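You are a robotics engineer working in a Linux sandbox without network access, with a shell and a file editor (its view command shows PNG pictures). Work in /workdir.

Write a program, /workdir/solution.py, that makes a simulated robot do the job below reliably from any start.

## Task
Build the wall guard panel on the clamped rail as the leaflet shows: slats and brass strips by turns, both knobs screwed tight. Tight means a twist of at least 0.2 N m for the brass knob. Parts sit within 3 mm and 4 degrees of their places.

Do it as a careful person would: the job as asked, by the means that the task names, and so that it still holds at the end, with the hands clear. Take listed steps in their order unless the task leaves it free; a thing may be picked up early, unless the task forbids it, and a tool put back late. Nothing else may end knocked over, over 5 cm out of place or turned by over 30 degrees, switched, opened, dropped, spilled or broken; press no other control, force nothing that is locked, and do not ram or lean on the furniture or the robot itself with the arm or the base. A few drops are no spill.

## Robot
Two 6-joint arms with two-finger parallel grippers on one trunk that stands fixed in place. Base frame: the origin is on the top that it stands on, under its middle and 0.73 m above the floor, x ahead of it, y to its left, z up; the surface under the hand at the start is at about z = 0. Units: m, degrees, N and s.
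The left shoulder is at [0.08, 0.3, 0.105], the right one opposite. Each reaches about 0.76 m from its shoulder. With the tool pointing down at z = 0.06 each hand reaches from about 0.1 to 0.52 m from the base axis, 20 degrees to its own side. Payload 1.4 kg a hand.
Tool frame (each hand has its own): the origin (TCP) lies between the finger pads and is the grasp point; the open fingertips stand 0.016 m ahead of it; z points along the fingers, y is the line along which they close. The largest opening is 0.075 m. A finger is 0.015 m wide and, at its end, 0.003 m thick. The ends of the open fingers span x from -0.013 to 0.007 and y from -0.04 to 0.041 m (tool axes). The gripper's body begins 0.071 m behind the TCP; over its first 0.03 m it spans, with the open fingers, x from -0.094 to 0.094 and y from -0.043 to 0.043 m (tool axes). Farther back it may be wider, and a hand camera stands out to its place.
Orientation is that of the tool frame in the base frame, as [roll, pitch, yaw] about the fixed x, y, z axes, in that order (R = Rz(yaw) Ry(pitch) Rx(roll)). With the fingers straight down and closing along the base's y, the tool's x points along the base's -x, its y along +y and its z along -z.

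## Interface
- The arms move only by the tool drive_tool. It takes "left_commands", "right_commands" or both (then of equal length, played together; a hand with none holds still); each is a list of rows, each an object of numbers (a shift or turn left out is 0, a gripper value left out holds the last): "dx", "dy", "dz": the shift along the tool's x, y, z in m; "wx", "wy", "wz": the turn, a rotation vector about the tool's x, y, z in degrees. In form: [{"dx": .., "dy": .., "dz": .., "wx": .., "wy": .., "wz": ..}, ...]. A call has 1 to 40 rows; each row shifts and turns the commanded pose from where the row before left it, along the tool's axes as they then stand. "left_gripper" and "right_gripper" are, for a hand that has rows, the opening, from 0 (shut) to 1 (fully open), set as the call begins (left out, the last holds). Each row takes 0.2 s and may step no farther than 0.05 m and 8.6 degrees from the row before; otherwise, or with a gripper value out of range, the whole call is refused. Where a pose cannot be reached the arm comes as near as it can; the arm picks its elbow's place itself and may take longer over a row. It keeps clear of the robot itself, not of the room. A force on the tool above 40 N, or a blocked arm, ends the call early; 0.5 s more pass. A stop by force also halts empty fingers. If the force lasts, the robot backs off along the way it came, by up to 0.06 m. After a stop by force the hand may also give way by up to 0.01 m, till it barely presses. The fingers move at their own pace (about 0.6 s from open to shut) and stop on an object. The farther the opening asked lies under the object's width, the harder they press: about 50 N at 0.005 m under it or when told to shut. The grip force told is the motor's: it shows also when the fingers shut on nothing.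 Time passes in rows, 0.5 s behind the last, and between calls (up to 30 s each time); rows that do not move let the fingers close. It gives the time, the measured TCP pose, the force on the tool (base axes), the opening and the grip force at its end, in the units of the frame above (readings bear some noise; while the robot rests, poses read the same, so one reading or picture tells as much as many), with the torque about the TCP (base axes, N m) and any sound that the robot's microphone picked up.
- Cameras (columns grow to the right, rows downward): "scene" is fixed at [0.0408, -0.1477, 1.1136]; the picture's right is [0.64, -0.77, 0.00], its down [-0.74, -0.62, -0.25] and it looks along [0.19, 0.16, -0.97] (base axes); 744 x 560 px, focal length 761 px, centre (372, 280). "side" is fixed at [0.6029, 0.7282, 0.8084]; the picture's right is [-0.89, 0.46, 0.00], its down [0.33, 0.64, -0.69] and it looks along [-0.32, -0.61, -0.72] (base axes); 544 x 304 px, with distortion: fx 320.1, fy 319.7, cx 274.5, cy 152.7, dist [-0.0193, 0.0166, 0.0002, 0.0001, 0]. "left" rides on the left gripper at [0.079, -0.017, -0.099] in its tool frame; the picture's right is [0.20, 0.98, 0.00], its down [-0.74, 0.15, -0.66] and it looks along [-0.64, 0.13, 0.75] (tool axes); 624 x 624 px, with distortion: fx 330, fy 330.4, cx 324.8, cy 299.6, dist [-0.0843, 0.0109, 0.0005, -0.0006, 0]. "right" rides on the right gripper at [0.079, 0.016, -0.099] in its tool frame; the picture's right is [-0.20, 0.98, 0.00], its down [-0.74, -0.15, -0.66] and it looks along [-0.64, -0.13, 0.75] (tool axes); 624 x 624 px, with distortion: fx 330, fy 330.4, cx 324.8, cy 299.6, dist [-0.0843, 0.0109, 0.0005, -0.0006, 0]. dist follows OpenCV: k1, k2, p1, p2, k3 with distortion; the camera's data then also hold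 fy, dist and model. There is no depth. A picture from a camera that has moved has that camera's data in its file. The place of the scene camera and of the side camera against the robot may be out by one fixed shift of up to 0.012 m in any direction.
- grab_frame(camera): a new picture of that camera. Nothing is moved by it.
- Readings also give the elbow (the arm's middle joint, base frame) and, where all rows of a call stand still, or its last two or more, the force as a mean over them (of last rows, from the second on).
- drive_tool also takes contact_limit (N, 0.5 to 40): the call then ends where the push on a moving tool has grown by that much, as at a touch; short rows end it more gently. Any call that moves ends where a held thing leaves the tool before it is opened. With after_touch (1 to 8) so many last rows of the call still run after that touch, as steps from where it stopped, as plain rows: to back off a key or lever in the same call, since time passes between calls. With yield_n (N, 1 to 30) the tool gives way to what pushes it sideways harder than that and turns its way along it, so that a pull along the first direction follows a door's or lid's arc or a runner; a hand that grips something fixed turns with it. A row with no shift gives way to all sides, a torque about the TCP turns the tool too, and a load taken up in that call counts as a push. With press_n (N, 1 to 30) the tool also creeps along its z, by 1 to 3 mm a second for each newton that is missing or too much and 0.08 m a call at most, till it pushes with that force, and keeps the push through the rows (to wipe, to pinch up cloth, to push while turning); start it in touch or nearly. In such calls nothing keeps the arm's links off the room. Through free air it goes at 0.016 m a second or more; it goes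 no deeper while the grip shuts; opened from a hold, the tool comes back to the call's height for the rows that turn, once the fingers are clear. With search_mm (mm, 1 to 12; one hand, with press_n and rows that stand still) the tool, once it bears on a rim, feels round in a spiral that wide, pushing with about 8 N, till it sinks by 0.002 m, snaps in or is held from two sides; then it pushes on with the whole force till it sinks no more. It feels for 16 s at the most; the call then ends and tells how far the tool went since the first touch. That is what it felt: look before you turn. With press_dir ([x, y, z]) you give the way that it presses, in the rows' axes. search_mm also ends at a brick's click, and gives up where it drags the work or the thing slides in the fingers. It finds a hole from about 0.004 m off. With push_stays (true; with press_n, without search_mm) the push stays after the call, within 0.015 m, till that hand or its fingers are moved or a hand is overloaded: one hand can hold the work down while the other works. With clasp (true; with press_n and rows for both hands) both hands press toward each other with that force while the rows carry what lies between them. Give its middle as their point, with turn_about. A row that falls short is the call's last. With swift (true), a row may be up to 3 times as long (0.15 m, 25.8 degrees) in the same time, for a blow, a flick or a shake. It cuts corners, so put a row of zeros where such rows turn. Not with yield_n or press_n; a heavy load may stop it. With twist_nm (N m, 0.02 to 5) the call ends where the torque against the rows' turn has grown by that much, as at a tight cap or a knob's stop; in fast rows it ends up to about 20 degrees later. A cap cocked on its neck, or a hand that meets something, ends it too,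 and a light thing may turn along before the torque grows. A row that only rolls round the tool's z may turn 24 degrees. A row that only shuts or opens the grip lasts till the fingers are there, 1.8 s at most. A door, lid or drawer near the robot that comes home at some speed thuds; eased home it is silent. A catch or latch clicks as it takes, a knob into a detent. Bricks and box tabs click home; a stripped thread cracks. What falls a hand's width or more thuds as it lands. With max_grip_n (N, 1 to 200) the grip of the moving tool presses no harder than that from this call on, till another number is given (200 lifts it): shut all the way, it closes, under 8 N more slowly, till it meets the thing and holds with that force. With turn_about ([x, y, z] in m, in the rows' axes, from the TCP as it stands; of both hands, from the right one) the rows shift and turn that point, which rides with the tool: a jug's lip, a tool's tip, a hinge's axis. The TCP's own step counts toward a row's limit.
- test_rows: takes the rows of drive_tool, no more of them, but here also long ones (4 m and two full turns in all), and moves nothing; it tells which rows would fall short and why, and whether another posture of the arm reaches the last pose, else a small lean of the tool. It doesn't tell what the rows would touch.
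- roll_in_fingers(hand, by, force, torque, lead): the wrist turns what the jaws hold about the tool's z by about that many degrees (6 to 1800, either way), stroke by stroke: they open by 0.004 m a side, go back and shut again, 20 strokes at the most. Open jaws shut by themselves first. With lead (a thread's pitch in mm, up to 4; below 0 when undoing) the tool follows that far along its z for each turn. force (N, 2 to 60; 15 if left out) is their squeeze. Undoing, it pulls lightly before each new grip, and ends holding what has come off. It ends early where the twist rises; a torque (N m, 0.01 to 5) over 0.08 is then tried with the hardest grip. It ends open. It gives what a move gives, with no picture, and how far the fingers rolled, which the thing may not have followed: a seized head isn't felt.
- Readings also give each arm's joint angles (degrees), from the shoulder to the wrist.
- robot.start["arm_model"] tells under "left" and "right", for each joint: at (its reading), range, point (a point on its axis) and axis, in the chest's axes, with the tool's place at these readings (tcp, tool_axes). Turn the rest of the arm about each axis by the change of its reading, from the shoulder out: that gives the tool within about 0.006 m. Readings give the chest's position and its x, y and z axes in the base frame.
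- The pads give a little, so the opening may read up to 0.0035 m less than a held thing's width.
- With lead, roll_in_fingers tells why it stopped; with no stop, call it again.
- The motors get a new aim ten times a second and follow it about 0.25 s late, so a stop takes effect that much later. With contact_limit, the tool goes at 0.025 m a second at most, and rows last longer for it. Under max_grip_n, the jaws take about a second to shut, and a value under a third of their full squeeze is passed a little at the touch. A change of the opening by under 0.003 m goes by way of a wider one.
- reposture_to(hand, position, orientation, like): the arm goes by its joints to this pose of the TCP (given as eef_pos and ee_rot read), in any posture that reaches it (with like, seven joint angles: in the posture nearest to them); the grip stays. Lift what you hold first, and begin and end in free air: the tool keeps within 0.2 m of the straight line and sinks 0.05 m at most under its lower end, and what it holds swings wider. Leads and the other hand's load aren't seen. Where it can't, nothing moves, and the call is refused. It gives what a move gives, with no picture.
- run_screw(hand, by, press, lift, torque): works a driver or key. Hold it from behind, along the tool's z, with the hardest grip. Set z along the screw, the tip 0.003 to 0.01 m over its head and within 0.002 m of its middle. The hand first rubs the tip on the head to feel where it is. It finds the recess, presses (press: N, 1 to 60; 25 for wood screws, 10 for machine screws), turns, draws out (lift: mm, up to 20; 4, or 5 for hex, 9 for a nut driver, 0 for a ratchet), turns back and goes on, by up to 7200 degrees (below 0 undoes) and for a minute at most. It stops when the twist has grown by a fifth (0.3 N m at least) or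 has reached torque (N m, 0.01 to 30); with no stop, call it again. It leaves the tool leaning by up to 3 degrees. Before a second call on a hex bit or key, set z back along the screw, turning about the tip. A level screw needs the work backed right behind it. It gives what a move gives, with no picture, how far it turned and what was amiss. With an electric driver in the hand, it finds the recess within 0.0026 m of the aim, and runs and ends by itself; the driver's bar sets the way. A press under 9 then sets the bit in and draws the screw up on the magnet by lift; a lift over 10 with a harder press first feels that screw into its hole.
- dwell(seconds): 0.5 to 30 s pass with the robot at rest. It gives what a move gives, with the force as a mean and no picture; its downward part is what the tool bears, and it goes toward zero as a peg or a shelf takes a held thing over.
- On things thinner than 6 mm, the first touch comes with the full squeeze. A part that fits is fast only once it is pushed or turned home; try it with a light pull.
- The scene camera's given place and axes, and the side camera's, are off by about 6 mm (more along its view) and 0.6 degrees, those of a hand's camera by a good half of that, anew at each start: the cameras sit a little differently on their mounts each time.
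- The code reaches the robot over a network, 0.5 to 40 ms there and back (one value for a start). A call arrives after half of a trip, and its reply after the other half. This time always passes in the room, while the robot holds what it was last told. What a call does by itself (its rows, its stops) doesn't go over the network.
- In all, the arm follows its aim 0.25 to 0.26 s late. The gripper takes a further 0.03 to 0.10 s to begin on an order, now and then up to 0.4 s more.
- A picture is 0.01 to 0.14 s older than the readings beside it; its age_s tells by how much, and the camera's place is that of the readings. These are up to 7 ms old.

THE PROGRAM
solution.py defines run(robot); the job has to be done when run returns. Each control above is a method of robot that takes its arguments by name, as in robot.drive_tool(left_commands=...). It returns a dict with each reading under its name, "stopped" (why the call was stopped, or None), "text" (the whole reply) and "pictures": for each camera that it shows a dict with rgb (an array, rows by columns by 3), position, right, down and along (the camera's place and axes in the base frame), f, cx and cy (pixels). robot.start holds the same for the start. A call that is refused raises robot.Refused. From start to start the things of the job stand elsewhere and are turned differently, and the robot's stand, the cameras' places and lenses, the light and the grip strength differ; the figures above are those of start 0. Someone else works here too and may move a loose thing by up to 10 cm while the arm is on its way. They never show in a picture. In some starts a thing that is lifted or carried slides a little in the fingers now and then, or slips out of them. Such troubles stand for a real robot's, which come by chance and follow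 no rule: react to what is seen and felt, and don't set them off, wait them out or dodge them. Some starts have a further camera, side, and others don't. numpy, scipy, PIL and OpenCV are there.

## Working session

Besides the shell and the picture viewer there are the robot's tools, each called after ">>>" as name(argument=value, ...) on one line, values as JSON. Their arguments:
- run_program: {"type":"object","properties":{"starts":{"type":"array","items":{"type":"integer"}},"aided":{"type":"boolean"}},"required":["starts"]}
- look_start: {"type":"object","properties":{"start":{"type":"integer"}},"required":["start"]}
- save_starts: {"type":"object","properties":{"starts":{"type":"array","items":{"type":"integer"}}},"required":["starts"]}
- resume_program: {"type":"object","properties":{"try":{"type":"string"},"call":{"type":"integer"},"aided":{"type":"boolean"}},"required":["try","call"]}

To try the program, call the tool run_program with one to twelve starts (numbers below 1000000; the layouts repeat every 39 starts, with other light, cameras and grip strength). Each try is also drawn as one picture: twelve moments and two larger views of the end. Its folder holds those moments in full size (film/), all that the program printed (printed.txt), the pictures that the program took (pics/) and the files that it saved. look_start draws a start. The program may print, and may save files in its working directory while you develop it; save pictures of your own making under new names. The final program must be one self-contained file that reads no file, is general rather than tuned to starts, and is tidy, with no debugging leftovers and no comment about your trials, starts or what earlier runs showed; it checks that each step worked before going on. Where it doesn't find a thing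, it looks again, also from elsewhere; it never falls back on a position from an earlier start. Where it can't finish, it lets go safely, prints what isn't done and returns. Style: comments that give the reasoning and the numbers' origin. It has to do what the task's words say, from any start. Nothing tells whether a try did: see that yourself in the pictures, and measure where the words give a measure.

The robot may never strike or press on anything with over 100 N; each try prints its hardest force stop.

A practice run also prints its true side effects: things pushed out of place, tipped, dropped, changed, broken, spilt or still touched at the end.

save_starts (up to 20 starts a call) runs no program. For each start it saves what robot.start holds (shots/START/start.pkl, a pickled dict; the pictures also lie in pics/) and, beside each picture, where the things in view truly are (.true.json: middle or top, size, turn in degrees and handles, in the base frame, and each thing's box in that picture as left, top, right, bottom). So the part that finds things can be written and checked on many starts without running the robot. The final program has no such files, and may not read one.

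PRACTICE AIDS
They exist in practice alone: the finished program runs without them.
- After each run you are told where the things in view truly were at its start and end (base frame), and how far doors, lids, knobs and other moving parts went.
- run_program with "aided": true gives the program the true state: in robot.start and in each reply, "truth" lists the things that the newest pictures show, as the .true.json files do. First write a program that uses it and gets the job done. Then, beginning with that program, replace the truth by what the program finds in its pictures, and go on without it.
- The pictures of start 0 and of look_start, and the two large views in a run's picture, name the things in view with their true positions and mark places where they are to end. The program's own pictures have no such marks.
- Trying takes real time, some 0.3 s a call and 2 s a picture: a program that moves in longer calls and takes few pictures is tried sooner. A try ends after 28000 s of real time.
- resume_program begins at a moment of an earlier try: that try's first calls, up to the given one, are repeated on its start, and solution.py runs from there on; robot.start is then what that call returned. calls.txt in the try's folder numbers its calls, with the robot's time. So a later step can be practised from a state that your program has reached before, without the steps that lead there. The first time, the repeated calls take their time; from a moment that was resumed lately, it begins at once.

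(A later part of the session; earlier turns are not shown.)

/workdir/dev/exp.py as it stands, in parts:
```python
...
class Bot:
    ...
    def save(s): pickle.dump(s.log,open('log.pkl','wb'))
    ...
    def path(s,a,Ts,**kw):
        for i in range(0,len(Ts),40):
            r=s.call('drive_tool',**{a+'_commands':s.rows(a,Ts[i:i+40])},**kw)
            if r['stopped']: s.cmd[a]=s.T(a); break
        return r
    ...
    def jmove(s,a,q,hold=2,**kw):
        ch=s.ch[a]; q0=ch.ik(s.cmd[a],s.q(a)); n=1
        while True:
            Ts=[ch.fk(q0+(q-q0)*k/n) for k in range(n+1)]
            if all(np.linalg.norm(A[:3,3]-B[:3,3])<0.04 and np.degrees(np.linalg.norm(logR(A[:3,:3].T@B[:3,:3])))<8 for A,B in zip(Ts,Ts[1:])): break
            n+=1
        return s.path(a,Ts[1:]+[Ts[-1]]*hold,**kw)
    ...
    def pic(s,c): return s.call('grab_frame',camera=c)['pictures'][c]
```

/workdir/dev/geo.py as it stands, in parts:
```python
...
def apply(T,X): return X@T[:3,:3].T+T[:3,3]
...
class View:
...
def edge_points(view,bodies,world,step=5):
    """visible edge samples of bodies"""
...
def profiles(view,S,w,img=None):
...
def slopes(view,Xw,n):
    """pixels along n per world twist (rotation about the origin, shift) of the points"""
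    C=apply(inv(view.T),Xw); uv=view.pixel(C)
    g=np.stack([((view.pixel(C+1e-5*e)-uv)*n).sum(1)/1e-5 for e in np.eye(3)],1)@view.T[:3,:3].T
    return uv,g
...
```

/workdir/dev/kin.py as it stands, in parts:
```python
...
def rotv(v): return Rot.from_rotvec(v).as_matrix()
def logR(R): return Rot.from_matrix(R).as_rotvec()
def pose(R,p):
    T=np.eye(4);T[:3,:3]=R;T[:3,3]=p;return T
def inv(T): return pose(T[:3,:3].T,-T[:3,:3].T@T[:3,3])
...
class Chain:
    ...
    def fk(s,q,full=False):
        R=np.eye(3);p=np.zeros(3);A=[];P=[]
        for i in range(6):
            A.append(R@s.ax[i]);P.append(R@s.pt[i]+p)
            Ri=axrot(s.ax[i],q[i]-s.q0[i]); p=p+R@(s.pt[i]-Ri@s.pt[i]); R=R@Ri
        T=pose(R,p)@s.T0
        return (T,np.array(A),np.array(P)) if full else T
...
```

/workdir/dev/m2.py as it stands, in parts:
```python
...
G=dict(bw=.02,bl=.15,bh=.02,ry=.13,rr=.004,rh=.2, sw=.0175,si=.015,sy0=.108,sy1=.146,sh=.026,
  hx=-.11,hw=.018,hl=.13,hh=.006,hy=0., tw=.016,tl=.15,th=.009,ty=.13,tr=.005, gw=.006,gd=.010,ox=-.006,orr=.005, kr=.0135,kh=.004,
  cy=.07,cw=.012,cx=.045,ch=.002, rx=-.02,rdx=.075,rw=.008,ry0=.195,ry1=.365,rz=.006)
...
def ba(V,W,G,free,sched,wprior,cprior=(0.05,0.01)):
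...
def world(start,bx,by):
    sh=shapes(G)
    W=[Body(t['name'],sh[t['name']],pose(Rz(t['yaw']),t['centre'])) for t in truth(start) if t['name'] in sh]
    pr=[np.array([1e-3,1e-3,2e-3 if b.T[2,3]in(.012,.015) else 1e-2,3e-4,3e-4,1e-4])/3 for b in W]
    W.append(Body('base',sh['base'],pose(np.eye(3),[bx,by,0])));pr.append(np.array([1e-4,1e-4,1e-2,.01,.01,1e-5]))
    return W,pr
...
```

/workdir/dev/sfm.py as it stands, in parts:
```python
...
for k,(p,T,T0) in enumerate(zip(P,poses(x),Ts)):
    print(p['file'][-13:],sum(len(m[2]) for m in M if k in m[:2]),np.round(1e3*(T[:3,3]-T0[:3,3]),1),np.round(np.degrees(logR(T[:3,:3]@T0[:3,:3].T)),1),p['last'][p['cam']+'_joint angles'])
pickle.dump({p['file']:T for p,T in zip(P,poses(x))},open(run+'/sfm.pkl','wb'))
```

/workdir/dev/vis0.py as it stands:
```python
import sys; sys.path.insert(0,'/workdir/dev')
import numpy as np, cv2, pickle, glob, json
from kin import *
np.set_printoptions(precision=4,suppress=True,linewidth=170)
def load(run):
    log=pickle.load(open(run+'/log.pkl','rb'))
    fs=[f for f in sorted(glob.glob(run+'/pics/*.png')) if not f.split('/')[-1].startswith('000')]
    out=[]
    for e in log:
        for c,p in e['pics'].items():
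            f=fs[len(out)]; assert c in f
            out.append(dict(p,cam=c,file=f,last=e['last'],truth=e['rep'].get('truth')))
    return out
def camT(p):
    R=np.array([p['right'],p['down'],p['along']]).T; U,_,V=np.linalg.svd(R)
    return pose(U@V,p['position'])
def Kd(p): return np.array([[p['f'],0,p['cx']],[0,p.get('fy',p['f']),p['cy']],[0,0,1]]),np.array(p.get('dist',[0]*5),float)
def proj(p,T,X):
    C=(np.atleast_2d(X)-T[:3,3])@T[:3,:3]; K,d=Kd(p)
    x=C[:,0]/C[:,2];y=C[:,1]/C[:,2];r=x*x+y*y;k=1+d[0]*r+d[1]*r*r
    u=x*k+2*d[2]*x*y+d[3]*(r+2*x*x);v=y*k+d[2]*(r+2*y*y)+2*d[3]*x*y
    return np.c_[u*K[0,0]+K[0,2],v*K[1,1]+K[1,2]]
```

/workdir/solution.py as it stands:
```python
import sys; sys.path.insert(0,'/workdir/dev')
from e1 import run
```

View /workdir/tmp/a.png

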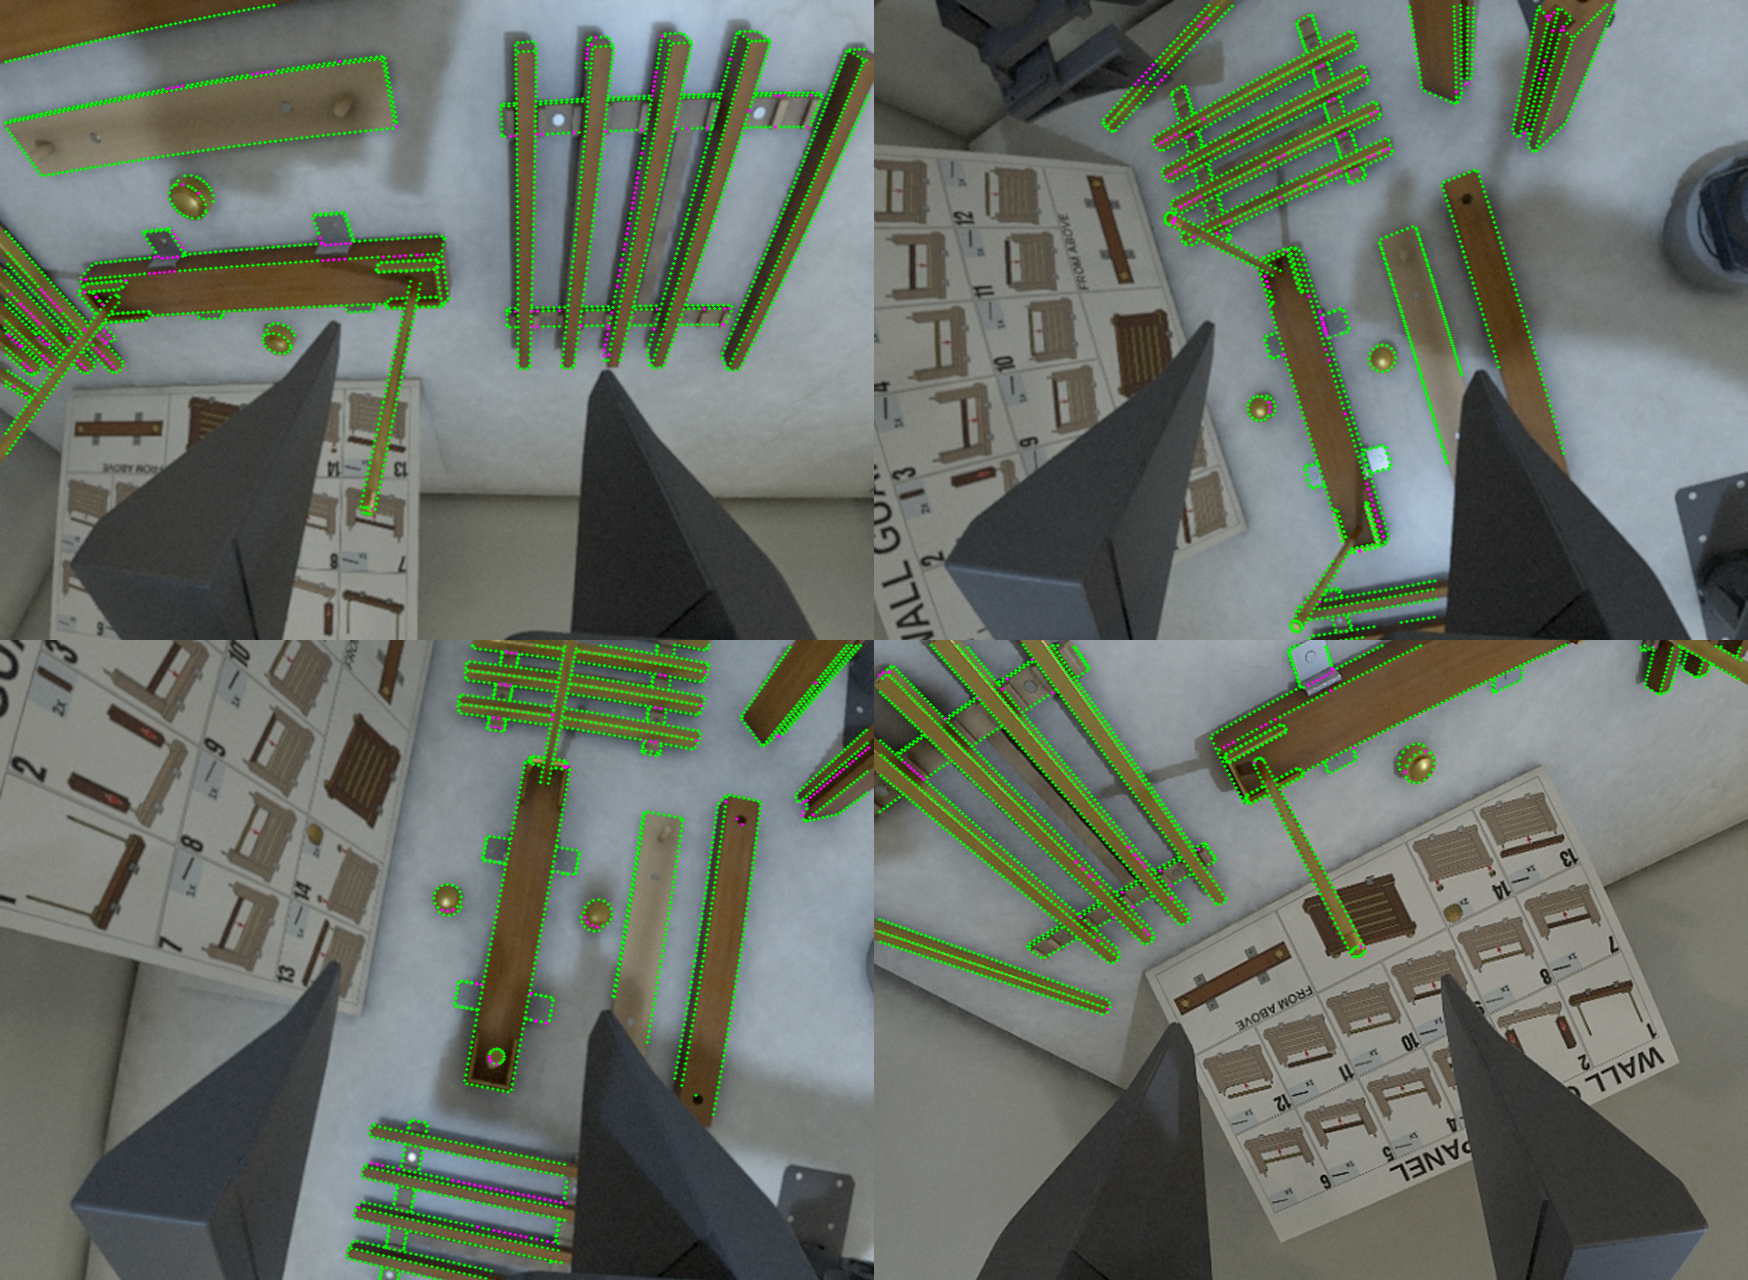

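```bash
cd /workdir; cat > dev/m3.py <<'E'
from m2 import *
run='/workdir/runs/004_start25'
G0=pickle.load(open('/workdir/runs/004_start36/ba.pkl','rb'))[0]; G.update(G0); G['si']=.0145;G['sw']=.017
P=[p for p in load(run) if p['cam'] in('left','right')]
W,pr=world(25,.425,.035);V=[]
masks={}
for c in('left','right'):
    st=np.array([cv2.GaussianBlur(cv2.imread(p['file']),(0,0),1.5).max(2) for p in P if p['cam']==c])
    m=(np.percentile(st,85,axis=0)<75).astype('u1'); m[:220]=0
    masks[c]=cv2.dilate(cv2.morphologyEx(m,cv2.MORPH_CLOSE,np.ones((15,15))),np.ones((13,13)))>0
def coarse(v,W,w=36,rot=0.07):
    S=edge_points(v,W,W,10); s=profiles(v,S,w); s=s/(s+0.15); s=cv2.GaussianBlur(cv2.dilate(s,np.ones((1,5))),(13,1),3); s-=s.mean(1,keepdims=True)
    Xw=np.zeros((len(s),3))
    for k,b in enumerate(W): m=S['who']==k; Xw[m]=apply(b.T,S['X'][m])
    _,g=slopes(v,Xw,S['n']); J=-np.cross(Xw-v.T[:3,3],g)
    a=np.linspace(-rot,rot,21); H=np.stack(np.meshgrid(a,a,a[::2]*0.7),-1).reshape(-1,3)@v.T[:3,:3].T
    idx=np.clip(np.round((H@J.T+w)*2).astype(int),0,s.shape[1]-1)
    sc=s[np.arange(len(s)),idx].mean(1); v.T=pose(rotv(H[sc.argmax()])@v.T[:3,:3],v.T[:3,3])
for p in P:
    v=View(p,cv2.imread(p['file'])[...,::-1],camT(p)); v.mask=masks[p['cam']];V.append(v); coarse(v,W)
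ba(V,W,G,[],[(14,6),(8,3)],pr)
ba(V,W,G,G,[(6,2),(4,1)],pr)
print(W[-1].T[:3,3])
pickle.dump((G,[v.T for v in V],[b.T for b in W]),open(run+'/ba.pkl','wb'))
E
cat > dev/m4.py <<'E'
from m1 import *
np.set_printoptions(precision=1,suppress=True,linewidth=170)
K=[0,1,3,4,5,6]
for s in(36,25):
  run=f'/workdir/runs/004_start{s}'; st=pickle.load(open(f'/workdir/shots/{s}/start.pkl','rb'))
  P=[p for p in load(run) if p['cam'] in('left','right')]; Ts=pickle.load(open(run+'/ba.pkl','rb'))[1]
  for a in('left','right'):
    ch=Chain(st,a); D=[]
    for p,T in zip(P,Ts):
        if p['cam']!=a: continue
        q=np.radians(np.array(p['last'][a+'_joint angles'])[K]); F,A,Pt=ch.fk(q,True); C=camT(p)
        e=np.r_[T[:3,3]-C[:3,3],logR(T[:3,:3]@C[:3,:3].T)]
        Jq=np.vstack([np.cross(A,C[:3,3]-Pt).T,A.T])
        Jc=np.zeros((6,6));Jc[:3,:3]=F[:3,:3];Jc[3:,3:]=F[:3,:3]
        ms=[(Pt[1]+Pt[2])/2,(Pt[2]+Pt[3])/2,Pt[3],Pt[4],(F@[0,0,-0.1,1])[:3]];mm=[1.4,1.0,.45,.4,.7];first=[1,2,3,4,5]
        tau=np.array([sum(A[j]@np.cross(m-Pt[j],[0,0,-9.81*w]) for m,w,f in zip(ms,mm,first) if f>=j) for j in range(6)])
        D.append((e,Jq,Jc,tau,q))
    Wt=np.r_[[1/0.7e-3]*3,[1/2e-3]*3]
    for name in('off','off+grav'):
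        J=np.vstack([Wt[:,None]*np.hstack([Jq,Jc]+([Jq*tau] if name!='off' else [])) for e,Jq,Jc,tau,q in D]); r=np.concatenate([Wt*d[0] for d in D])
        sd=np.r_[[0.03]*6,[0.004]*3,[0.006]*3,[0.01]*6][:J.shape[1]]
        w=np.ones(len(r))
        for it in range(10):
            x=np.linalg.solve((J.T*w)@J+np.diag(1/sd**2),J.T@(w*r)); R=((r-J@x).reshape(-1,6)); w=np.repeat(1/(1+(R**2).mean(1)/2),6)
        R=R/Wt
        print(s,a,name,'dq',np.degrees(x[:6]),'cam',x[6:9]*1e3,np.degrees(x[9:12]),'g',np.degrees(x[12:]),'med res',np.median(np.abs(R),0)*np.r_[[1e3]*3,[573]*3])
    if s==36:
      for d,rr in zip(D,R): print('   ',np.degrees(d[4]),d[0]*np.r_[[1e3]*3,[57.3]*3],rr*np.r_[[1e3]*3,[57.3]*3])
E
cd dev; time python3 m3.py;  python3 m4.py
```

```text
14 6 [0.96 0.93 0.93 0.94 0.93 0.93 0.9  0.92 0.95 0.93 0.9  0.91 0.97 0.92 0.89 0.96 0.94 0.89 0.89 0.89 0.85 0.92 0.92 0.9  0.9  0.85 0.88 0.92 0.85 0.76 0.88 0.85 0.89
 0.9 ]
8 3 [0.98 0.95 0.94 0.94 0.94 0.95 0.92 0.94 0.97 0.94 0.91 0.94 0.97 0.93 0.9  0.97 0.95 0.93 0.92 0.92 0.89 0.94 0.94 0.9  0.92 0.85 0.9  0.93 0.85 0.77 0.92 0.87 0.96
 0.91]
{}
6 2 [0.97 0.95 0.94 0.95 0.94 0.95 0.92 0.94 0.97 0.93 0.91 0.93 0.97 0.93 0.91 0.97 0.96 0.93 0.92 0.92 0.9  0.94 0.95 0.89 0.92 0.85 0.9  0.94 0.85 0.76 0.91 0.87 0.95
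 0.92]
4 1 [0.96 0.95 0.94 0.95 0.94 0.95 0.92 0.94 0.96 0.93 0.91 0.92 0.97 0.92 0.91 0.97 0.96 0.92 0.93 0.93 0.89 0.95 0.95 0.91 0.92 0.85 0.9  0.94 0.85 0.76 0.91 0.86 0.95
 0.91]
{'bw': '20.48(0.06)', 'bl': '149.51(0.17)', 'bh': '22.00(0.14)', 'ry': '128.04(0.08)', 'rr': '3.50(0.05)', 'rh': '203.48(0.31)', 'sw': '15.71(0.10)', 'si': '15.73(0.10)', 'sy0': '103.91(0.30)', 'sy1': '146.86(0.14)', 'sh': '33.27(0.17)', 'hx': '-115.15(0.08)', 'hw': '18.02(0.05)', 'hl': '129.90(0.12)', 'hh': '5.09(0.18)', 'hy': '-0.05(0.12)', 'tw': '16.00(3.00)', 'tl': '150.00(3.00)', 'th': '9.00(3.00)', 'ty': '128.63(0.29)', 'tr': '3.71(0.20)', 'gw': '5.02(0.15)', 'gd': '10.18(0.20)', 'ox': '-2.92(0.26)', 'orr': '2.68(0.18)', 'kr': '12.92(0.09)', 'kh': '3.00(0.25)', 'cy': '70.39(0.12)', 'cw': '12.03(0.12)', 'cx': '44.27(0.13)', 'ch': '1.67(0.26)', 'rx': '-19.45(0.09)', 'rdx': '75.39(0.05)', 'rw': '8.66(0.04)', 'ry0': '192.25(0.14)', 'ry1': '369.49(0.21)', 'rz': '1.24(0.15)'}
[0.4253 0.0351 0.    ]
36 left off dq [-1.2  1.2 -0.8  1.6 -1.8  1.4] cam [-6.7 -3.   3.3] [-0.5 -0.2 -0. ] g [] med res [0.7 1.9 0.8 1.8 0.9 0.6]
36 left off+grav dq [-1.2  1.1  0.2  1.2 -1.8  1.4] cam [-6.4 -3.   2.8] [-0.5 -0.1 -0. ] g [ 0.  -0.  -0.2  0.6  0.2 -0.3] med res [0.7 1.8 0.7 1.4 0.9 0.6]
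    [ 0.3  0.5 85.  84.9 90.1  0.3] [12.  -6.6  0.8 -1.8  1.8  2.4] [ 3.3 -1.9  1.  -0.2  0.3  0. ]
    [ 20.  -10.   90.3  85.   89.9   0.2] [ 6.6 -6.8 -0.4 -1.3  2.1  2.2] [ 0.7  1.3 -1.6 -0.3  0.1 -0. ]
    [ 44.5 -19.7 100.   84.7  89.9  -0.1] [ 2.3 -5.8 -1.1 -0.1  2.5  2.3] [ 1.1  4.5 -3.1 -0.1  0.2  0. ]
    [30.2 -0.2 70.4 84.8 90.  39.8] [10.9 -2.8  3.3 -0.8  2.7  1.6] [ 0.4  1.   0.5 -0.3 -0.1 -0.4]
    [30.1  0.  70.1 84.9 60.3 89.7] [16.7  3.3 -2.5 -0.1  3.4  1.4] [-0.   1.  -0.6  0.  -0.2 -0.1]
    [ 30.2   0.   70.3  85.1 120.1 -89.3] [  0.6   1.5 -13.6  -1.5   1.8   1.3] [ 0.3  0.8  0.4  0.  -0.1  0. ]
    [45.1  9.8 55.  85.1 50.6 89.8] [18.5 -1.  -3.5  1.3  3.7  1.2] [ 0.7  1.8 -0.7  0.2  0.   0.1]
    [ 45.1   9.9  55.4  85.1 129.9 -89.5] [  4.4   3.1 -15.5  -1.1   2.    0.8] [ 0.7  2.4 -0.2 -0.1  0.  -0. ]
    [ 40.2  29.   36.7  84.  129.9 -90. ] [  4.2   2.  -16.2  -1.1   1.9   0.6] [-0.2 -0.8  0.7  0.  -0.1 -0.2]
    [40.  30.2 34.7 85.  50.2 89.9] [19.5  0.4 -3.7  0.9  3.9  1.1] [ 0.9 -0.2  0.7  0.1  0.2 -0. ]
    [ 59.9  15.1  50.5  84.6 129.8 -90. ] [  4.8   3.2 -16.5  -0.3   2.2   1. ] [ 0.7  3.  -0.7  0.1  0.   0.1]
    [59.9 15.2 50.3 84.8 50.2 89.8] [16.1 -5.1 -4.6  2.3  3.3  1.1] [-0.8  1.9 -1.4  0.4  0.  -0. ]
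    [ 20.   25.5  39.1  85.7 129.7 -89.7] [  3.3   1.4 -14.   -1.9   1.1   0.7] [ 0.1 -2.3  2.7 -0.1 -0.4 -0.2]
    [20.1 24.9 40.4 84.7 50.3 90.1] [19.5  3.9 -2.4 -0.4  3.8  1.1] [ 2.1 -2.5  1.7  0.1 -0.   0. ]
    [  0.2   5.8  74.1  85.6 129.6 -89.5] [  0.   -2.  -11.2  -1.7   0.2   1.4] [ 1.7 -5.1  2.9  0.5 -0.3 -0.1]
    [-0.1  4.9 75.3 84.7 50.4 90.2] [17.2  8.9 -3.8 -1.7  3.2  1.5] [ 3.4 -1.8 -0.2  0.   0.1 -0.1]
    [-0.1 -9.8 89.8 85.2 89.6  0. ] [11.6 -7.3  1.4 -2.   1.8  2. ] [ 3.3 -1.7  0.1 -0.3  0.2 -0.2]
36 right off dq [ 1.9 -1.8  2.2 -2.5  3.1  0.9] cam [-3.8  4.6  3.7] [-0.7 -0.2 -0. ] g [] med res [1.8 3.4 1.7 3.4 2.3 1.3]
36 right off+grav dq [ 2.  -2.4  2.4 -2.2  3.2  0.9] cam [-3.9  4.8  4.6] [-0.8  0.  -0. ] g [ 0.   0.1 -0.1 -0.2  0.6 -0.3] med res [1.6 4.2 1.1 3.3 1.7 1.3]
    [ 0.2  0.4 84.5 84.8 89.9  0.3] [ 0.3  4.5 -9.2 -1.8 -2.5  0.3] [-1.6 -4.2 -0.8  0.4 -0.3 -0.3]
    [ 19.8 -10.1  90.   84.8  89.7  -0.1] [-1.7  8.1 -8.  -1.1 -3.1 -0.1] [-1.3  0.5  0.6  0.1 -0.2 -0.5]
    [ 44.2 -19.9  99.8  85.   89.3  -0.9] [-4.4 12.4 -7.7 -0.1 -3.3 -0.1] [-1.8  6.7  2.3 -0.3 -0.1 -0.5]
    [30.2 -0.3 70.3 84.9 90.  39.8] [ 1.   9.6 -5.4 -0.8 -3.1 -0.1] [-0.7  1.6  0.9 -0.4  0.3 -0.1]
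    [30.   0.4 69.5 85.6 60.1 89.5] [-4.8  9.9 -7.4 -0.9 -3.5 -0.6] [-1.4  2.1  1.2  0.1 -0.  -0. ]
    [ 30.    0.1  69.8  85.1 119.6 -89.8] [-12.6   5.9  -2.   -0.8  -2.9  -0.2] [-0.9  1.1 -0.9  0.1 -0.   0.1]
    [44.8 10.4 54.  85.9 50.3 89.5] [-8.1 14.8 -8.1 -0.2 -3.6 -1. ] [-1.2  5.1 -1.2 -0.  -0.4 -0.2]
    [ 45.1  10.1  55.1  84.7 129.6 -89.8] [-13.6   7.1  -0.9  -0.4  -2.9  -0.4] [-0.5  4.5  0.4 -0.5 -0.   0.1]
    [ 40.2  30.8  32.9  86.2 130.2 -89.9] [-13.2   8.3  -1.   -0.6  -2.9  -0.4] [-0.5  0.6 -0.8 -0.3 -0.1  0.1]
    [40.  30.4 34.4 85.3 50.2 90.1] [-7.9 13.3 -8.4 -0.5 -3.5 -1. ] [-2.  -1.  -2.6  0.1 -0.6 -0.2]
    [ 60.   15.7  49.1  85.4 129.8 -89.6] [-15.5   6.4  -2.    0.2  -3.1  -0.6] [-1.8  6.2 -1.1 -0.6 -0.3 -0.1]
    [60.  15.3 49.9 85.2 50.3 89.7] [-12.8  18.  -10.1   0.3  -3.5  -0.9] [-3.2  9.5 -3.6 -0.3 -0.4 -0.1]
    [ 20.1  24.6  40.6  84.4 129.7 -90. ] [-11.8   6.7  -2.   -1.1  -2.5  -0.4] [-2.  -3.9 -1.5  0.   0.   0.2]
    [20.  24.6 41.3 84.2 50.4 89.9] [-3.3 10.2 -6.5 -1.2 -3.  -0.8] [-2.1 -4.3 -0.4  0.3 -0.3  0. ]
    [  0.3   5.2  74.7  85.  128.9 -89.6] [-10.9   4.4  -2.6  -1.7  -2.    0.1] [-2.6 -6.6 -1.9  0.8  0.2  0. ]
    [-0.1  5.1 75.  85.2 50.4 89.5] [-3.6  4.7 -8.1 -2.1 -2.5 -0.3] [-2.6 -7.1  2.9  1.  -0.3 -0.2]
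    [-0.4 -9.9 89.8 85.  89.4  0. ] [ 0.9  4.2 -7.9 -1.8 -2.4  0.2] [-1.3 -3.2  0.8  0.4 -0.  -0.3]
25 left off dq [-0.3  1.  -0.5  1.1 -0.1  1.9] cam [-1.8 -2.8 -1.5] [-0.6 -0.2 -0. ] g [] med res [0.4 0.7 0.8 2.  1.  0.6]
25 left off+grav dq [-0.3  1.1  1.2  0.9 -0.1  2. ] cam [-1.6 -2.8 -1.8] [-0.6 -0.1 -0. ] g [ 0.  -0.  -0.4  0.3  0.1 -0.2] med res [0.4 0.8 0.7 1.9 1.  0.7]
25 right off dq [ 1.   1.4  0.1 -0.2  2.4 -2.4] cam [ 6.1  3.8 -4.2] [ 0.1 -0.2 -0.1] g [] med res [1.  1.5 1.2 1.4 0.9 1. ]
25 right off+grav dq [ 1.   1.6  0.1 -0.4  2.5 -2.3] cam [ 6.1  3.8 -4.4] [ 0.1 -0.4 -0.1] g [ 0.  -0.   0.   0.2 -0.4 -0.2] med res [1.2 1.7 0.8 1.2 0.9 1. ]
real	0m10.403s
user	0m9.970s
sys	0m0.348s
```

```bash
cd /workdir/dev; cat > m4.py <<'E'
from m1 import *
np.set_printoptions(precision=1,suppress=True,linewidth=200)
K=[0,1,3,4,5,6]
def skew(v): return np.array([[0,-v[2],v[1]],[v[2],0,-v[0]],[-v[1],v[0],0]])
for s in(36,25):
  run=f'/workdir/runs/004_start{s}'; st=pickle.load(open(f'/workdir/shots/{s}/start.pkl','rb'))
  P=[p for p in load(run) if p['cam'] in('left','right')]; Ts=pickle.load(open(run+'/ba.pkl','rb'))[1]
  for a in('left','right'):
    ch=Chain(st,a); D=[]
    for p,T in zip(P,Ts):
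        if p['cam']!=a: continue
        q=np.radians(np.array(p['last'][a+'_joint angles'])[K]); F,A,Pt=ch.fk(q,True); C=camT(p)
        e=np.r_[T[:3,3]-C[:3,3],logR(T[:3,:3]@C[:3,:3].T)]
        Jq=np.vstack([np.cross(A,C[:3,3]-Pt).T,A.T])
        Jc=np.zeros((6,6));Jc[:3,:3]=F[:3,:3];Jc[3:,3:]=F[:3,:3]
        Jb=np.eye(6);Jb[:3,3:]=-skew(C[:3,3]-Pt[0])
        ms=[(Pt[1]+Pt[2])/2,(Pt[2]+Pt[3])/2,Pt[3],Pt[4],(F@[0,0,-0.1,1])[:3]];mm=[1.4,1.0,.45,.4,.7];first=[1,2,3,4,5]
        tau=np.array([sum(A[j]@np.cross(m-Pt[j],[0,0,-9.81*w]) for m,w,f in zip(ms,mm,first) if f>=j) for j in range(6)])
        D.append(dict(e=e,q=q,off=Jq,cam=Jc,base=Jb,grav=Jq*tau,scale=Jq*(q-ch.q0),sgn=Jq*np.tanh(tau/0.05)))
    Wt=np.r_[[1/0.7e-3]*3,[1/2e-3]*3]
    SD=dict(off=[.03]*6,cam=[.004]*3+[.006]*3,base=[.01]*3+[.02]*3,grav=[.01]*6,scale=[.02]*6,sgn=[.005]*6)
    for names in(['off','cam','base'],['off','cam','scale'],['off','cam','base','grav'],['off','cam','base','grav','scale']):
        J=np.vstack([Wt[:,None]*np.hstack([d[n] for n in names]) for d in D]); r=np.concatenate([Wt*d['e'] for d in D])
        sd=np.concatenate([SD[n] for n in names])
        w=np.ones(len(r))
        for it in range(10):
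            x=np.linalg.solve((J.T*w)@J+np.diag(1/sd**2),J.T@(w*r)); R=((r-J@x).reshape(-1,6)); w=np.repeat(1/(1+(R**2).mean(1)/2),6)
        R=R/Wt; u=np.r_[[1e3]*3,[57.3]*3]
        print(s,a,'res',np.median(np.abs(R),0)*np.r_[[1e3]*3,[573]*3],*[f'{n}{v*(u if n in("cam","base") else 57.3)}' for n,v in zip(names,x.reshape(-1,6))])
E
python3 m4.py
```

```text
36 left res [0.7 0.4 0.6 0.8 1.  1.1] off[-0.2  0.2  0.3  1.6 -1.7  2.3] cam[-6.3 -3.7  2.3  0.  -0.2 -0. ] base[ 9.3  4.5 -1.2  0.3 -0.4  0.1]
36 left res [0.7 1.4 0.7 1.4 0.6 0.8] off[-1.   1.  -0.7  1.4 -1.8  1.4] cam[-6.5 -2.9  2.9 -0.5 -0.1 -0. ] scale[-0.4 -0.3 -0.4 -0.1 -0.1  0.1]
36 left res [0.5 0.2 0.4 0.6 0.6 1.2] off[-0.2 -0.1  0.1  1.5 -1.7  2.3] cam[-6.4 -3.7  2.4  0.1  0.  -0. ] base[ 9.7  4.5 -0.9  0.3 -0.4  0.1] grav[ 0.   0.   0.1  0.1  0.4 -0.2]
36 left res [0.5 0.2 0.4 0.7 0.7 1. ] off[-0.2 -0.3  0.3  1.5 -1.7  2.3] cam[-6.5 -3.7  2.5  0.   0.  -0. ] base[ 9.5  4.5 -0.9  0.3 -0.4  0.1] grav[ 0.   0.1  0.   0.2 -0.1 -0.1] scale[-0.1 -0.1  0.1 -0.  -0.4  0. ]
36 right res [0.3 0.4 0.5 0.4 0.7 1.1] off[ 0.3  0.9  0.2 -2.2  2.2 -0.1] cam[-3.4  4.   4.7 -0.2 -0.2 -0.1] base[-8.8  2.8 -0.7  0.2 -1.1  0.1]
36 right res [1.2 2.5 1.1 3.5 1.5 3.1] off[ 1.4 -1.8  2.2 -2.6  3.2  0.9] cam[-3.1  4.8  3.6 -0.8  0.2 -0. ] scale[ 0.9  0.4 -0.5 -0.1 -0.6  0. ]
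36 right res [0.4 0.4 0.4 0.3 0.6 0.8] off[ 0.3  0.6  0.4 -2.3  2.2 -0.1] cam[-3.5  4.   4.7 -0.2  0.  -0.1] base[-8.6  3.1 -0.7  0.3 -1.1  0.1] grav[ 0.   0.  -0.   0.2  0.5 -0.7]
36 right res [0.3 0.3 0.4 0.3 0.5 0.6] off[ 0.4  0.5  0.3 -2.5  2.2 -0.1] cam[-3.6  4.   4.8 -0.2  0.1 -0.1] base[-9.   2.7 -0.1  0.3 -1.1  0.2] grav[0.  0.  0.  0.3 0.1 0. ] scale[-0.2 -0.1 -0.  -0.2 -0.4  0.1]
25 left res [0.4 0.2 0.3 0.6 0.7 0.8] off[-0.   0.6  0.3  1.3 -0.3  2.4] cam[-1.9 -3.  -1.7 -0.4 -0.2 -0. ] base[ 7.2  1.8 -1.3  0.2 -0.8  0. ]
25 left res [0.5 0.7 0.8 1.8 0.7 0.9] off[-0.3  0.9 -0.4  0.9 -0.   2. ] cam[-1.5 -2.7 -2.  -0.6 -0.1 -0. ] scale[-0.1 -0.2 -0.3  0.3 -0.1  0. ]
25 left res [0.4 0.3 0.3 0.4 0.3 0.9] off[-0.   0.3  0.6  1.2 -0.3  2.4] cam[-2.  -3.  -1.6 -0.4 -0.  -0. ] base[ 7.5  1.8 -0.8  0.2 -0.8  0. ] grav[ 0.   0.  -0.   0.1  0.4  0.1]
25 left res [0.3 0.2 0.2 0.4 0.4 0.7] off[-0.   0.4  0.5  1.1 -0.3  2.4] cam[-2.  -3.  -1.7 -0.4  0.  -0. ] base[ 7.5  1.9 -0.7  0.2 -0.8  0. ] grav[ 0.   0.  -0.   0.1 -0.1 -0.1] scale[-0.   0.  -0.   0.1 -0.4 -0. ]
25 right res [0.5 0.6 0.3 0.8 0.8 0.9] off[ 0.6  0.1  0.5  0.7  2.3 -2.4] cam[ 5.3  3.1 -2.9  0.1 -0.2 -0.1] base[ 7.2  4.2 -2.5 -0.1 -0.2  0.3]
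25 right res [1.2 1.1 0.7 1.1 0.9 1.5] off[ 1.3  1.3  0.1 -0.2  2.4 -2.4] cam[ 5.9  3.5 -3.9  0.1 -0.4 -0.1] scale[-0.6 -0.3  0.1  0.1  0.4  0. ]
25 right res [0.5 0.7 0.4 0.8 0.8 0.9] off[ 0.6  0.2 -0.1  0.7  2.3 -2.4] cam[ 5.3  3.1 -3.   0.1 -0.3 -0.1] base[ 7.1  4.2 -2.6 -0.1 -0.2  0.3] grav[ 0.  -0.   0.1  0.1 -0.2  0.1]
25 right res [0.5 0.8 0.4 0.7 0.7 1. ] off[ 0.6 -0.2 -0.2  0.6  2.2 -2.4] cam[ 5.3  3.1 -2.9  0.1 -0.3 -0.1] base[ 6.7  3.7 -2.3 -0.1 -0.2  0.3] grav[ 0.   0.1  0.1  0.1 -0.1  0. ] scale[-0.2 -0.4  0.1  0.1  0.1 -0. ]
```

```bash
cd /workdir
cd dev; python3 - <<'E'
from kin import *
np.set_printoptions(precision=5,suppress=True,linewidth=170)
for a in ('left','right'):
  acc=[]
  for s in range(40):
    st=pickle.load(open(f'/workdir/shots/{s}/start.pkl','rb'))
    ch=Chain(st,a); T,A,P=ch.fk(np.radians([0,0,90,90,90,0]),True)
    acc.append(np.vstack([P,A,T[:3].T]))
  print(np.mean(acc,0),np.std(acc,0).max(1))
  p=st['pictures'][a]
  Tt=pose(Rot.from_euler('xyz',st[a+'_ee_rot'],degrees=True).as_matrix(),st[a+'_eef_pos'])
  print(inv(Tt)@pose(np.array([p['right'],p['down'],p['along']]).T,p['position']))
E
```

```text
[[ 0.06001  0.30001  0.0641 ]
 [ 0.08001  0.29995  0.105  ]
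 [ 0.07999  0.29998  0.36903]
 [ 0.32499  0.29998  0.42903]
 [ 0.3645   0.30001  0.35502]
 [ 0.32499  0.3      0.31973]
 [ 0.       0.      -1.     ]
 [ 0.       1.       0.     ]
 [ 0.       1.      -0.     ]
 [ 0.       1.      -0.     ]
 [ 1.      -0.      -0.00002]
 [ 0.00001  0.00001  1.     ]
 [-1.       0.00002  0.00001]
 [ 0.00002  1.      -0.00001]
 [-0.00001 -0.00001 -1.     ]
 [ 0.28098  0.3      0.18872]] [0.00011 0.00011 0.00011 0.00011 0.00012 0.00012 0.      0.00005 0.00005 0.00005 0.00009 0.0001  0.0001  0.00008 0.0001  0.00011]
[[ 0.2051  -0.73795 -0.64283  0.07867]
 [ 0.97877  0.15503  0.13416 -0.01612]
 [ 0.00066 -0.6567   0.75408 -0.09896]
 [ 0.       0.       0.       1.     ]]
[[ 0.06001 -0.29999  0.0641 ]
 [ 0.08001 -0.29995  0.105  ]
 [ 0.07999 -0.29997  0.36903]
 [ 0.32499 -0.29997  0.42903]
 [ 0.36449 -0.3      0.35503]
 [ 0.32499 -0.29999  0.31973]
 [ 0.       0.       1.     ]
 [-0.00001  1.       0.     ]
 [-0.00001  1.      -0.     ]
 [-0.00001  1.      -0.     ]
 [-1.      -0.00001 -0.     ]
 [ 0.       0.00002 -1.     ]
 [-1.      -0.00002 -0.     ]
 [-0.00002  1.       0.00001]
 [ 0.       0.00001 -1.     ]
 [ 0.28099 -0.29999  0.18873]] [0.00011 0.00011 0.00011 0.00012 0.00013 0.00012 0.      0.00006 0.00006 0.00006 0.00007 0.00007 0.00008 0.00008 0.00007 0.00012]
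[[-0.20081 -0.73799 -0.64418  0.07931]
 [ 0.97966 -0.15108 -0.13226  0.01561]
 [ 0.00026 -0.65762  0.75334 -0.09901]
 [ 0.       0.       0.       1.     ]]
```

```bash
cd /workdir; cat >> dev/kin.py <<'E'
R0=np.diag([-1.,1,-1])
LIM=np.radians([[-148,173],[-88,118],[2,175],[-88,88],[2,178],[-118,118]])
def aik(T,s):
    R=T[...,:3,:3]; W=T[...,:3,3]-0.1663*R[...,2]-0.044*R[...,0]-[0.06,0.3*s,0.105]
    az=np.arctan2(W[...,1],W[...,0]); c,n=np.cos(az)[...,None],np.sin(az)[...,None]
    M=R*[-1,1,-1]; M0=c*M[...,0,:]+n*M[...,1,:]; M1=c*M[...,1,:]-n*M[...,0,:]
    th=np.arctan2(M0[...,2],M[...,2,2]); a=-np.arcsin(np.clip(M1[...,2],-1,1)); b=np.arctan2(M1[...,0],M1[...,1])
    r=np.hypot(W[...,0],W[...,1])-0.02+0.074*np.sin(th); z=W[...,2]+0.074*np.cos(th)
    L1,L2=0.264,np.hypot(0.245,0.06); k=(r*r+z*z-L1*L1-L2*L2)/(2*L1*L2)
    e=np.arccos(np.where(np.abs(k)<=1,k,np.nan)); q2=np.arctan2(r,z)-np.arctan2(L2*np.sin(e),L1+L2*np.cos(e)); q3=e+np.arctan2(0.06,0.245)
    return np.stack([-s*az,q2,q3,th+np.pi-q2-q3,np.pi/2+s*a,s*b],-1)
def amargin(q): return np.nan_to_num(np.degrees(np.minimum(q-LIM[:,0],LIM[:,1]-q)).min(-1),nan=-99)
E
cat > dev/e2.py <<'E'
from exp import *
CAM={'left':pose(np.array([[.2,-.74,-.64],[.98,.15,.13],[0,-.66,.75]]),[.079,-.017,-.099]),'right':pose(np.array([[-.2,-.74,-.64],[.98,-.15,-.13],[0,-.66,.75]]),[.079,.016,-.099])}
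SG={'left':1,'right':-1}
def look(a,X,dist,want,zmin=0.19,row=-0.55):
    """joint angles that show X at that distance, seen along want, high in the picture"""
    d=CAM[a][:3,:3]@[0,row,1]; d/=np.linalg.norm(d); loc=CAM[a][:3,3]+dist*d
    R=Rot.random(200000,random_state=0).as_matrix(); T=np.tile(np.eye(4),(len(R),1,1)); T[:,:3,:3]=R; T[:,:3,3]=X-R@loc
    q=aik(T,SG[a]); ok=(amargin(q)>4)&(T[:,2,3]>zmin)&(T[:,2,3]+R[:,2]@[.08,0,-.1]>zmin)
    c=-(R@d)@(np.array(want)/np.linalg.norm(want))+0.05*np.abs(q[:,4]-1.57)+0.02*np.abs(q[:,5]); i=np.where(ok,c,9).argmin()
    print(a,X,ok[i],np.degrees(q[i]).round(),T[i,:3,3],R[i]@d)
    return q[i]
def plan():
    return [('right',look('right',[.175,-.211,.152],.14,[0,0,-1],.2)),('right',look('right',[.114,-.14,.152],.14,[0,0,-1],.2)),
     ('right',look('right',[.194,-.096,.018],.24,[0,0,-1],.2)),
     ('right',look('right',[.375,-.093,.2],.13,[0,0,-1],.235)),('right',look('right',[.375,-.093,.2],.12,[1,0,-.3],.235)),
     ('left',look('left',[.375,.163,.2],.13,[0,0,-1],.235)),('left',look('left',[.375,.163,.2],.12,[1,0,-.3],.235)),
     ('left',look('left',[.307,.013,.01],.15,[1,-1,-1],.06)),('left',look('left',[.194,.16,.018],.15,[0,0,-1],.06))]
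def run(robot):
    b=Bot(robot); home=np.radians([0,-10,80,85,90,0])
    for a in SG: b.jmove(a,home)
    for a,q in plan():
        q2=q.copy(); T=b.ch[a].fk(q); U=T.copy(); U[2,3]=0.3
        b.jmove(a,np.radians([np.degrees(q[0]),-10,75,85,np.degrees(q[4]),np.degrees(q[5])]))
        b.jmove(a,q,hold=3); b.pic(a)
        b.jmove(a,np.radians([np.degrees(q[0]),-10,75,85,np.degrees(q[4]),np.degrees(q[5])]))
        b.jmove(a,home)
    b.jmove('left',np.radians([-20,-10,80,85,90,0]))
    for g in(0.66,0.33,0.0):
        b.path('left',[b.cmd['left']]*6,left_gripper=g); b.pic('left')
    b.path('left',[b.cmd['left']]*6,left_gripper=1.0)
    b.jmove('right',look('right',[.3,0.05,.36],.3,[0,1,0],.25))
    for q in([45,-10,75,60,90,0],[45,-10,75,60,90,90],[45,-10,75,60,90,-90],[45,-10,75,30,50,0]):
        b.jmove('left',np.radians(q),hold=3); b.pic('right')
    b.save()
if __name__=='__main__':
    st=pickle.load(open('/workdir/shots/36/start.pkl','rb'))
    for a in SG:
        q=np.radians([20,10,70,50,60,30]); print(np.degrees(aik(Chain(st,a).fk(q),SG[a])))
    plan(); look('right',[.3,0.05,.36],.3,[0,1,0],.25)
    for q in([45,-10,75,60,90,0],[45,-10,75,60,90,90],[45,-10,75,60,90,-90],[45,-10,75,30,50,0]): print(Chain(st,'left').fk(np.radians(q))[:3,3])
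E
cd dev; python3 e2.py
```

```text
[20.0157 10.0048 69.9475 50.0432 60.014  30.0058]
[19.9987  9.9788 69.9581 50.0612 60.0061 30.0001]
right [0.175, -0.211, 0.152] True [ 32. -19. 102.  83.  87.  -2.] [ 0.2144 -0.1981  0.2005] [ 0.3633  0.2366 -0.9011]
right [0.114, -0.14, 0.152] True [ 69. -13.  98.  82.  90.  -1.] [ 0.1373 -0.1052  0.2001] [ 0.1898  0.3724 -0.9085]
right [0.194, -0.096, 0.018] False [103. 102.  42. 144. 112. -72.] [ 0.0963 -0.011  -0.0327] [ 0.4128 -0.8862  0.2103]
right [0.375, -0.093, 0.2] True [20. 21. 55. 83. 85. 39.] [ 0.4115 -0.126   0.2351] [ 0.4749  0.0886 -0.8756]
right [0.375, -0.093, 0.2] True [ 28. -21. 115.  26. 102.  43.] [ 0.3878 -0.1322  0.2415] [ 0.9271  0.0744 -0.3673]
left [0.375, 0.163, 0.2] True [ 38.  13.  66.  84.  93. -61.] [0.3698 0.1141 0.2354] [ 0.265  -0.3462 -0.8999]
left [0.375, 0.163, 0.2] True [ 13. -24. 116.  30.  89.  32.] [0.3889 0.1997 0.2436] [ 0.9237 -0.0746 -0.3759]
left [0.307, 0.013, 0.01] True [ 46.  -1. 124.  15.  88.   1.] [0.3197 0.019  0.0773] [ 0.5672 -0.5687 -0.5957]
left [0.194, 0.16, 0.018] True [ 40.  11. 109.  66.  87.   0.] [0.2431 0.1369 0.0601] [ 0.0789 -0.0747 -0.9941]
right [0.3, 0.05, 0.36] True [ 62. -66. 135.  21.  88. -99.] [ 0.199  -0.1171  0.3613] [0.239  0.971  0.0051]
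[0.3021 0.0578 0.3493]
[0.2888 0.0088 0.3852]
[0.351  0.071  0.3853]
[ 0.2443 -0.0356  0.4617]
```

```bash
cd /workdir; sed -i "/look('right',\[.194,-.096/d; s/\[.3,0.05,.36\],.3,/[.3,0.08,.38],.36,/g; s/,\[45,-10,75,30,50,0\]//g" dev/e2.py; (cd dev; python3 e2.py | tail -4); sed -i 's/from e1/from e2/' solution.py
```

```text
right [0.3, 0.08, 0.38] True [ 63. -59. 113.  40.  89. -69.] [ 0.1837 -0.1439  0.4008] [0.2802 0.9589 0.0439]
[0.3021 0.0578 0.3493]
[0.2888 0.0088 0.3852]
[0.351  0.071  0.3853]
```

>>> run_program(starts=[36])

```text
start 36: the program ran to its end; ended at 97 s after 57 calls; force stops 0; side effects: none; picture: runs/005_start36/film.png
truly, at the start (base frame, m): grooved stile middle [0.114, -0.14, 0.076], turned 25.0 degrees; grooved stile middle [0.175, -0.211, 0.076], turned 133.0 degrees; teak slat middle [0.365, 0.417, 0.009], turned 1.0 degrees; brass strip middle [0.355, -0.171, 0.012], turned 0.0 degrees; teak slat middle [0.355, 0.352, 0.015], turned 0.0 degrees; brass strip middle [0.355, -0.208, 0.012], turned 0.0 degrees; teak slat middle [0.355, 0.315, 0.015], turned 0.0 degrees; brass strip middle [0.355, -0.245, 0.012], turned 0.0 degrees; teak slat middle [0.355, 0.278, 0.015], turned 0.0 degrees; brass strip middle [0.355, -0.282, 0.012], turned 0.0 degrees; teak slat middle [0.355, 0.241, 0.015], turned 0.0 degrees; brass strip middle [0.417, -0.372, 0.006], turned -162.0 degrees; top rail middle [0.194, 0.032, 0.009], turned 90.0 degrees; brass knob middle [0.307, 0.013, 0.01], turned -162.0 degrees; brass knob middle [0.443, 0.022, 0.01], turned 136.0 degrees; plate nut middle [0.375, 0.515, 0.01], turned 90.0 degrees
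truly, at the end (base frame, m): grooved stile middle [0.114, -0.14, 0.076], turned 25.0 degrees; grooved stile middle [0.175, -0.211, 0.076], turned 133.0 degrees; teak slat middle [0.365, 0.417, 0.009], turned 1.0 degrees; brass strip middle [0.355, -0.171, 0.012], turned 0.0 degrees; teak slat middle [0.355, 0.352, 0.015], turned 0.0 degrees; brass strip middle [0.355, -0.208, 0.012], turned 0.0 degrees; teak slat middle [0.355, 0.315, 0.015], turned 0.0 degrees; brass strip middle [0.355, -0.245, 0.012], turned 0.0 degrees; teak slat middle [0.355, 0.278, 0.015], turned 0.0 degrees; brass strip middle [0.355, -0.282, 0.012], turned 0.0 degrees; teak slat middle [0.355, 0.241, 0.015], turned 0.0 degrees; brass strip middle [0.417, -0.372, 0.006], turned -162.0 degrees; top rail middle [0.194, 0.032, 0.009], turned 90.0 degrees; brass knob middle [0.307, 0.013, 0.01], turned -162.0 degrees; brass knob middle [0.443, 0.022, 0.01], turned 136.0 degrees; leaflet middle [0.602, -0.066, 0.133], turned -89.0 degrees
right [0.175, -0.211, 0.152] True [ 32. -19. 102.  83.  87.  -2.] [ 0.2144 -0.1981  0.2005] [ 0.3633  0.2366 -0.9011]
right [0.114, -0.14, 0.152] True [ 69. -13.  98.  82.  90.  -1.] [ 0.1373 -0.1052  0.2001] [ 0.1898  0.3724 -0.9085]
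right [0.375, -0.093, 0.2] True [20. 21. 55. 83. 85. 39.] [ 0.4115 -0.126   0.2351] [ 0.4749  0.0886 -0.8756]
right [0.375, -0.093, 0.2] True [ 28. -21. 115.  26. 102.  43.] [ 0.3878 -0.1322  0.2415] [ 0.9271  0.0744 -0.3673]
left [0.375, 0.163, 0.2] True [ 38.  13.  66.  84.  93. -61.] [0.3698 0.1141 0.2354] [ 0.265  -0.3462 -0.8999]
left [0.375, 0.163, 0.2] True [ 13. -24. 116.  30.  89.  32.] [0.3889 0.1997 0.2436] [ 0.9237 -0.0746 -0.3759]
left [0.307, 0.013, 0.01] True [ 46.  -1. 124.  15.  88.   1.] [0.3197 0.019  0.0773] [ 0.5672 -0.5687 -0.5957]
left [0.194, 0.16, 0.018] True [ 40.  11. 109.  66.  87.   0.] [0.2431 0.1369 0.0601] [ 0.0789 -0.0747 -0.9941]
right [0.3, 0.08, 0.38] True [ 63. -59. 113.  40.  89. -69.] [ 0.1837 -0.1439  0.4008] [0.2802 0.9589 0.0439]
   STOP stopped in row 11 (right hand): the arm was blocked (forearm on something outside); the commanded pose is now the measured one
```

```bash
cd /workdir; python3 - <<'E'
import cv2,glob,numpy as np
fs=[f for f in sorted(glob.glob('runs/005_start36/pics/*.png')) if '/000' not in f]
print(fs)
def g(im): return (255*(im/255.)**0.6).astype('u1')
ims=[cv2.resize(g(cv2.imread(f))[0:220,215:435],None,fx=2,fy=2,interpolation=cv2.INTER_CUBIC) for f in fs[:8]]
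cv2.imwrite('tmp/a.png',np.vstack([np.hstack(ims[i:i+4]) for i in (0,4)]))
ims=[g(cv2.imread(f)) for f in fs[8:14]]
cv2.imwrite('tmp/b.png',np.vstack([np.hstack(ims[i:i+3]) for i in (0,3)]))
E
```

```text
['runs/005_start36/pics/006_right.png', 'runs/005_start36/pics/012_right.png', 'runs/005_start36/pics/019_right.png', 'runs/005_start36/pics/025_right.png', 'runs/005_start36/pics/032_left.png', 'runs/005_start36/pics/038_left.png', 'runs/005_start36/pics/045_left.png', 'runs/005_start36/pics/051_left.png', 'runs/005_start36/pics/057_left.png', 'runs/005_start36/pics/060_left.png', 'runs/005_start36/pics/062_left.png', 'runs/005_start36/pics/067_right.png', 'runs/005_start36/pics/070_right.png', 'runs/005_start36/pics/073_right.png']
```

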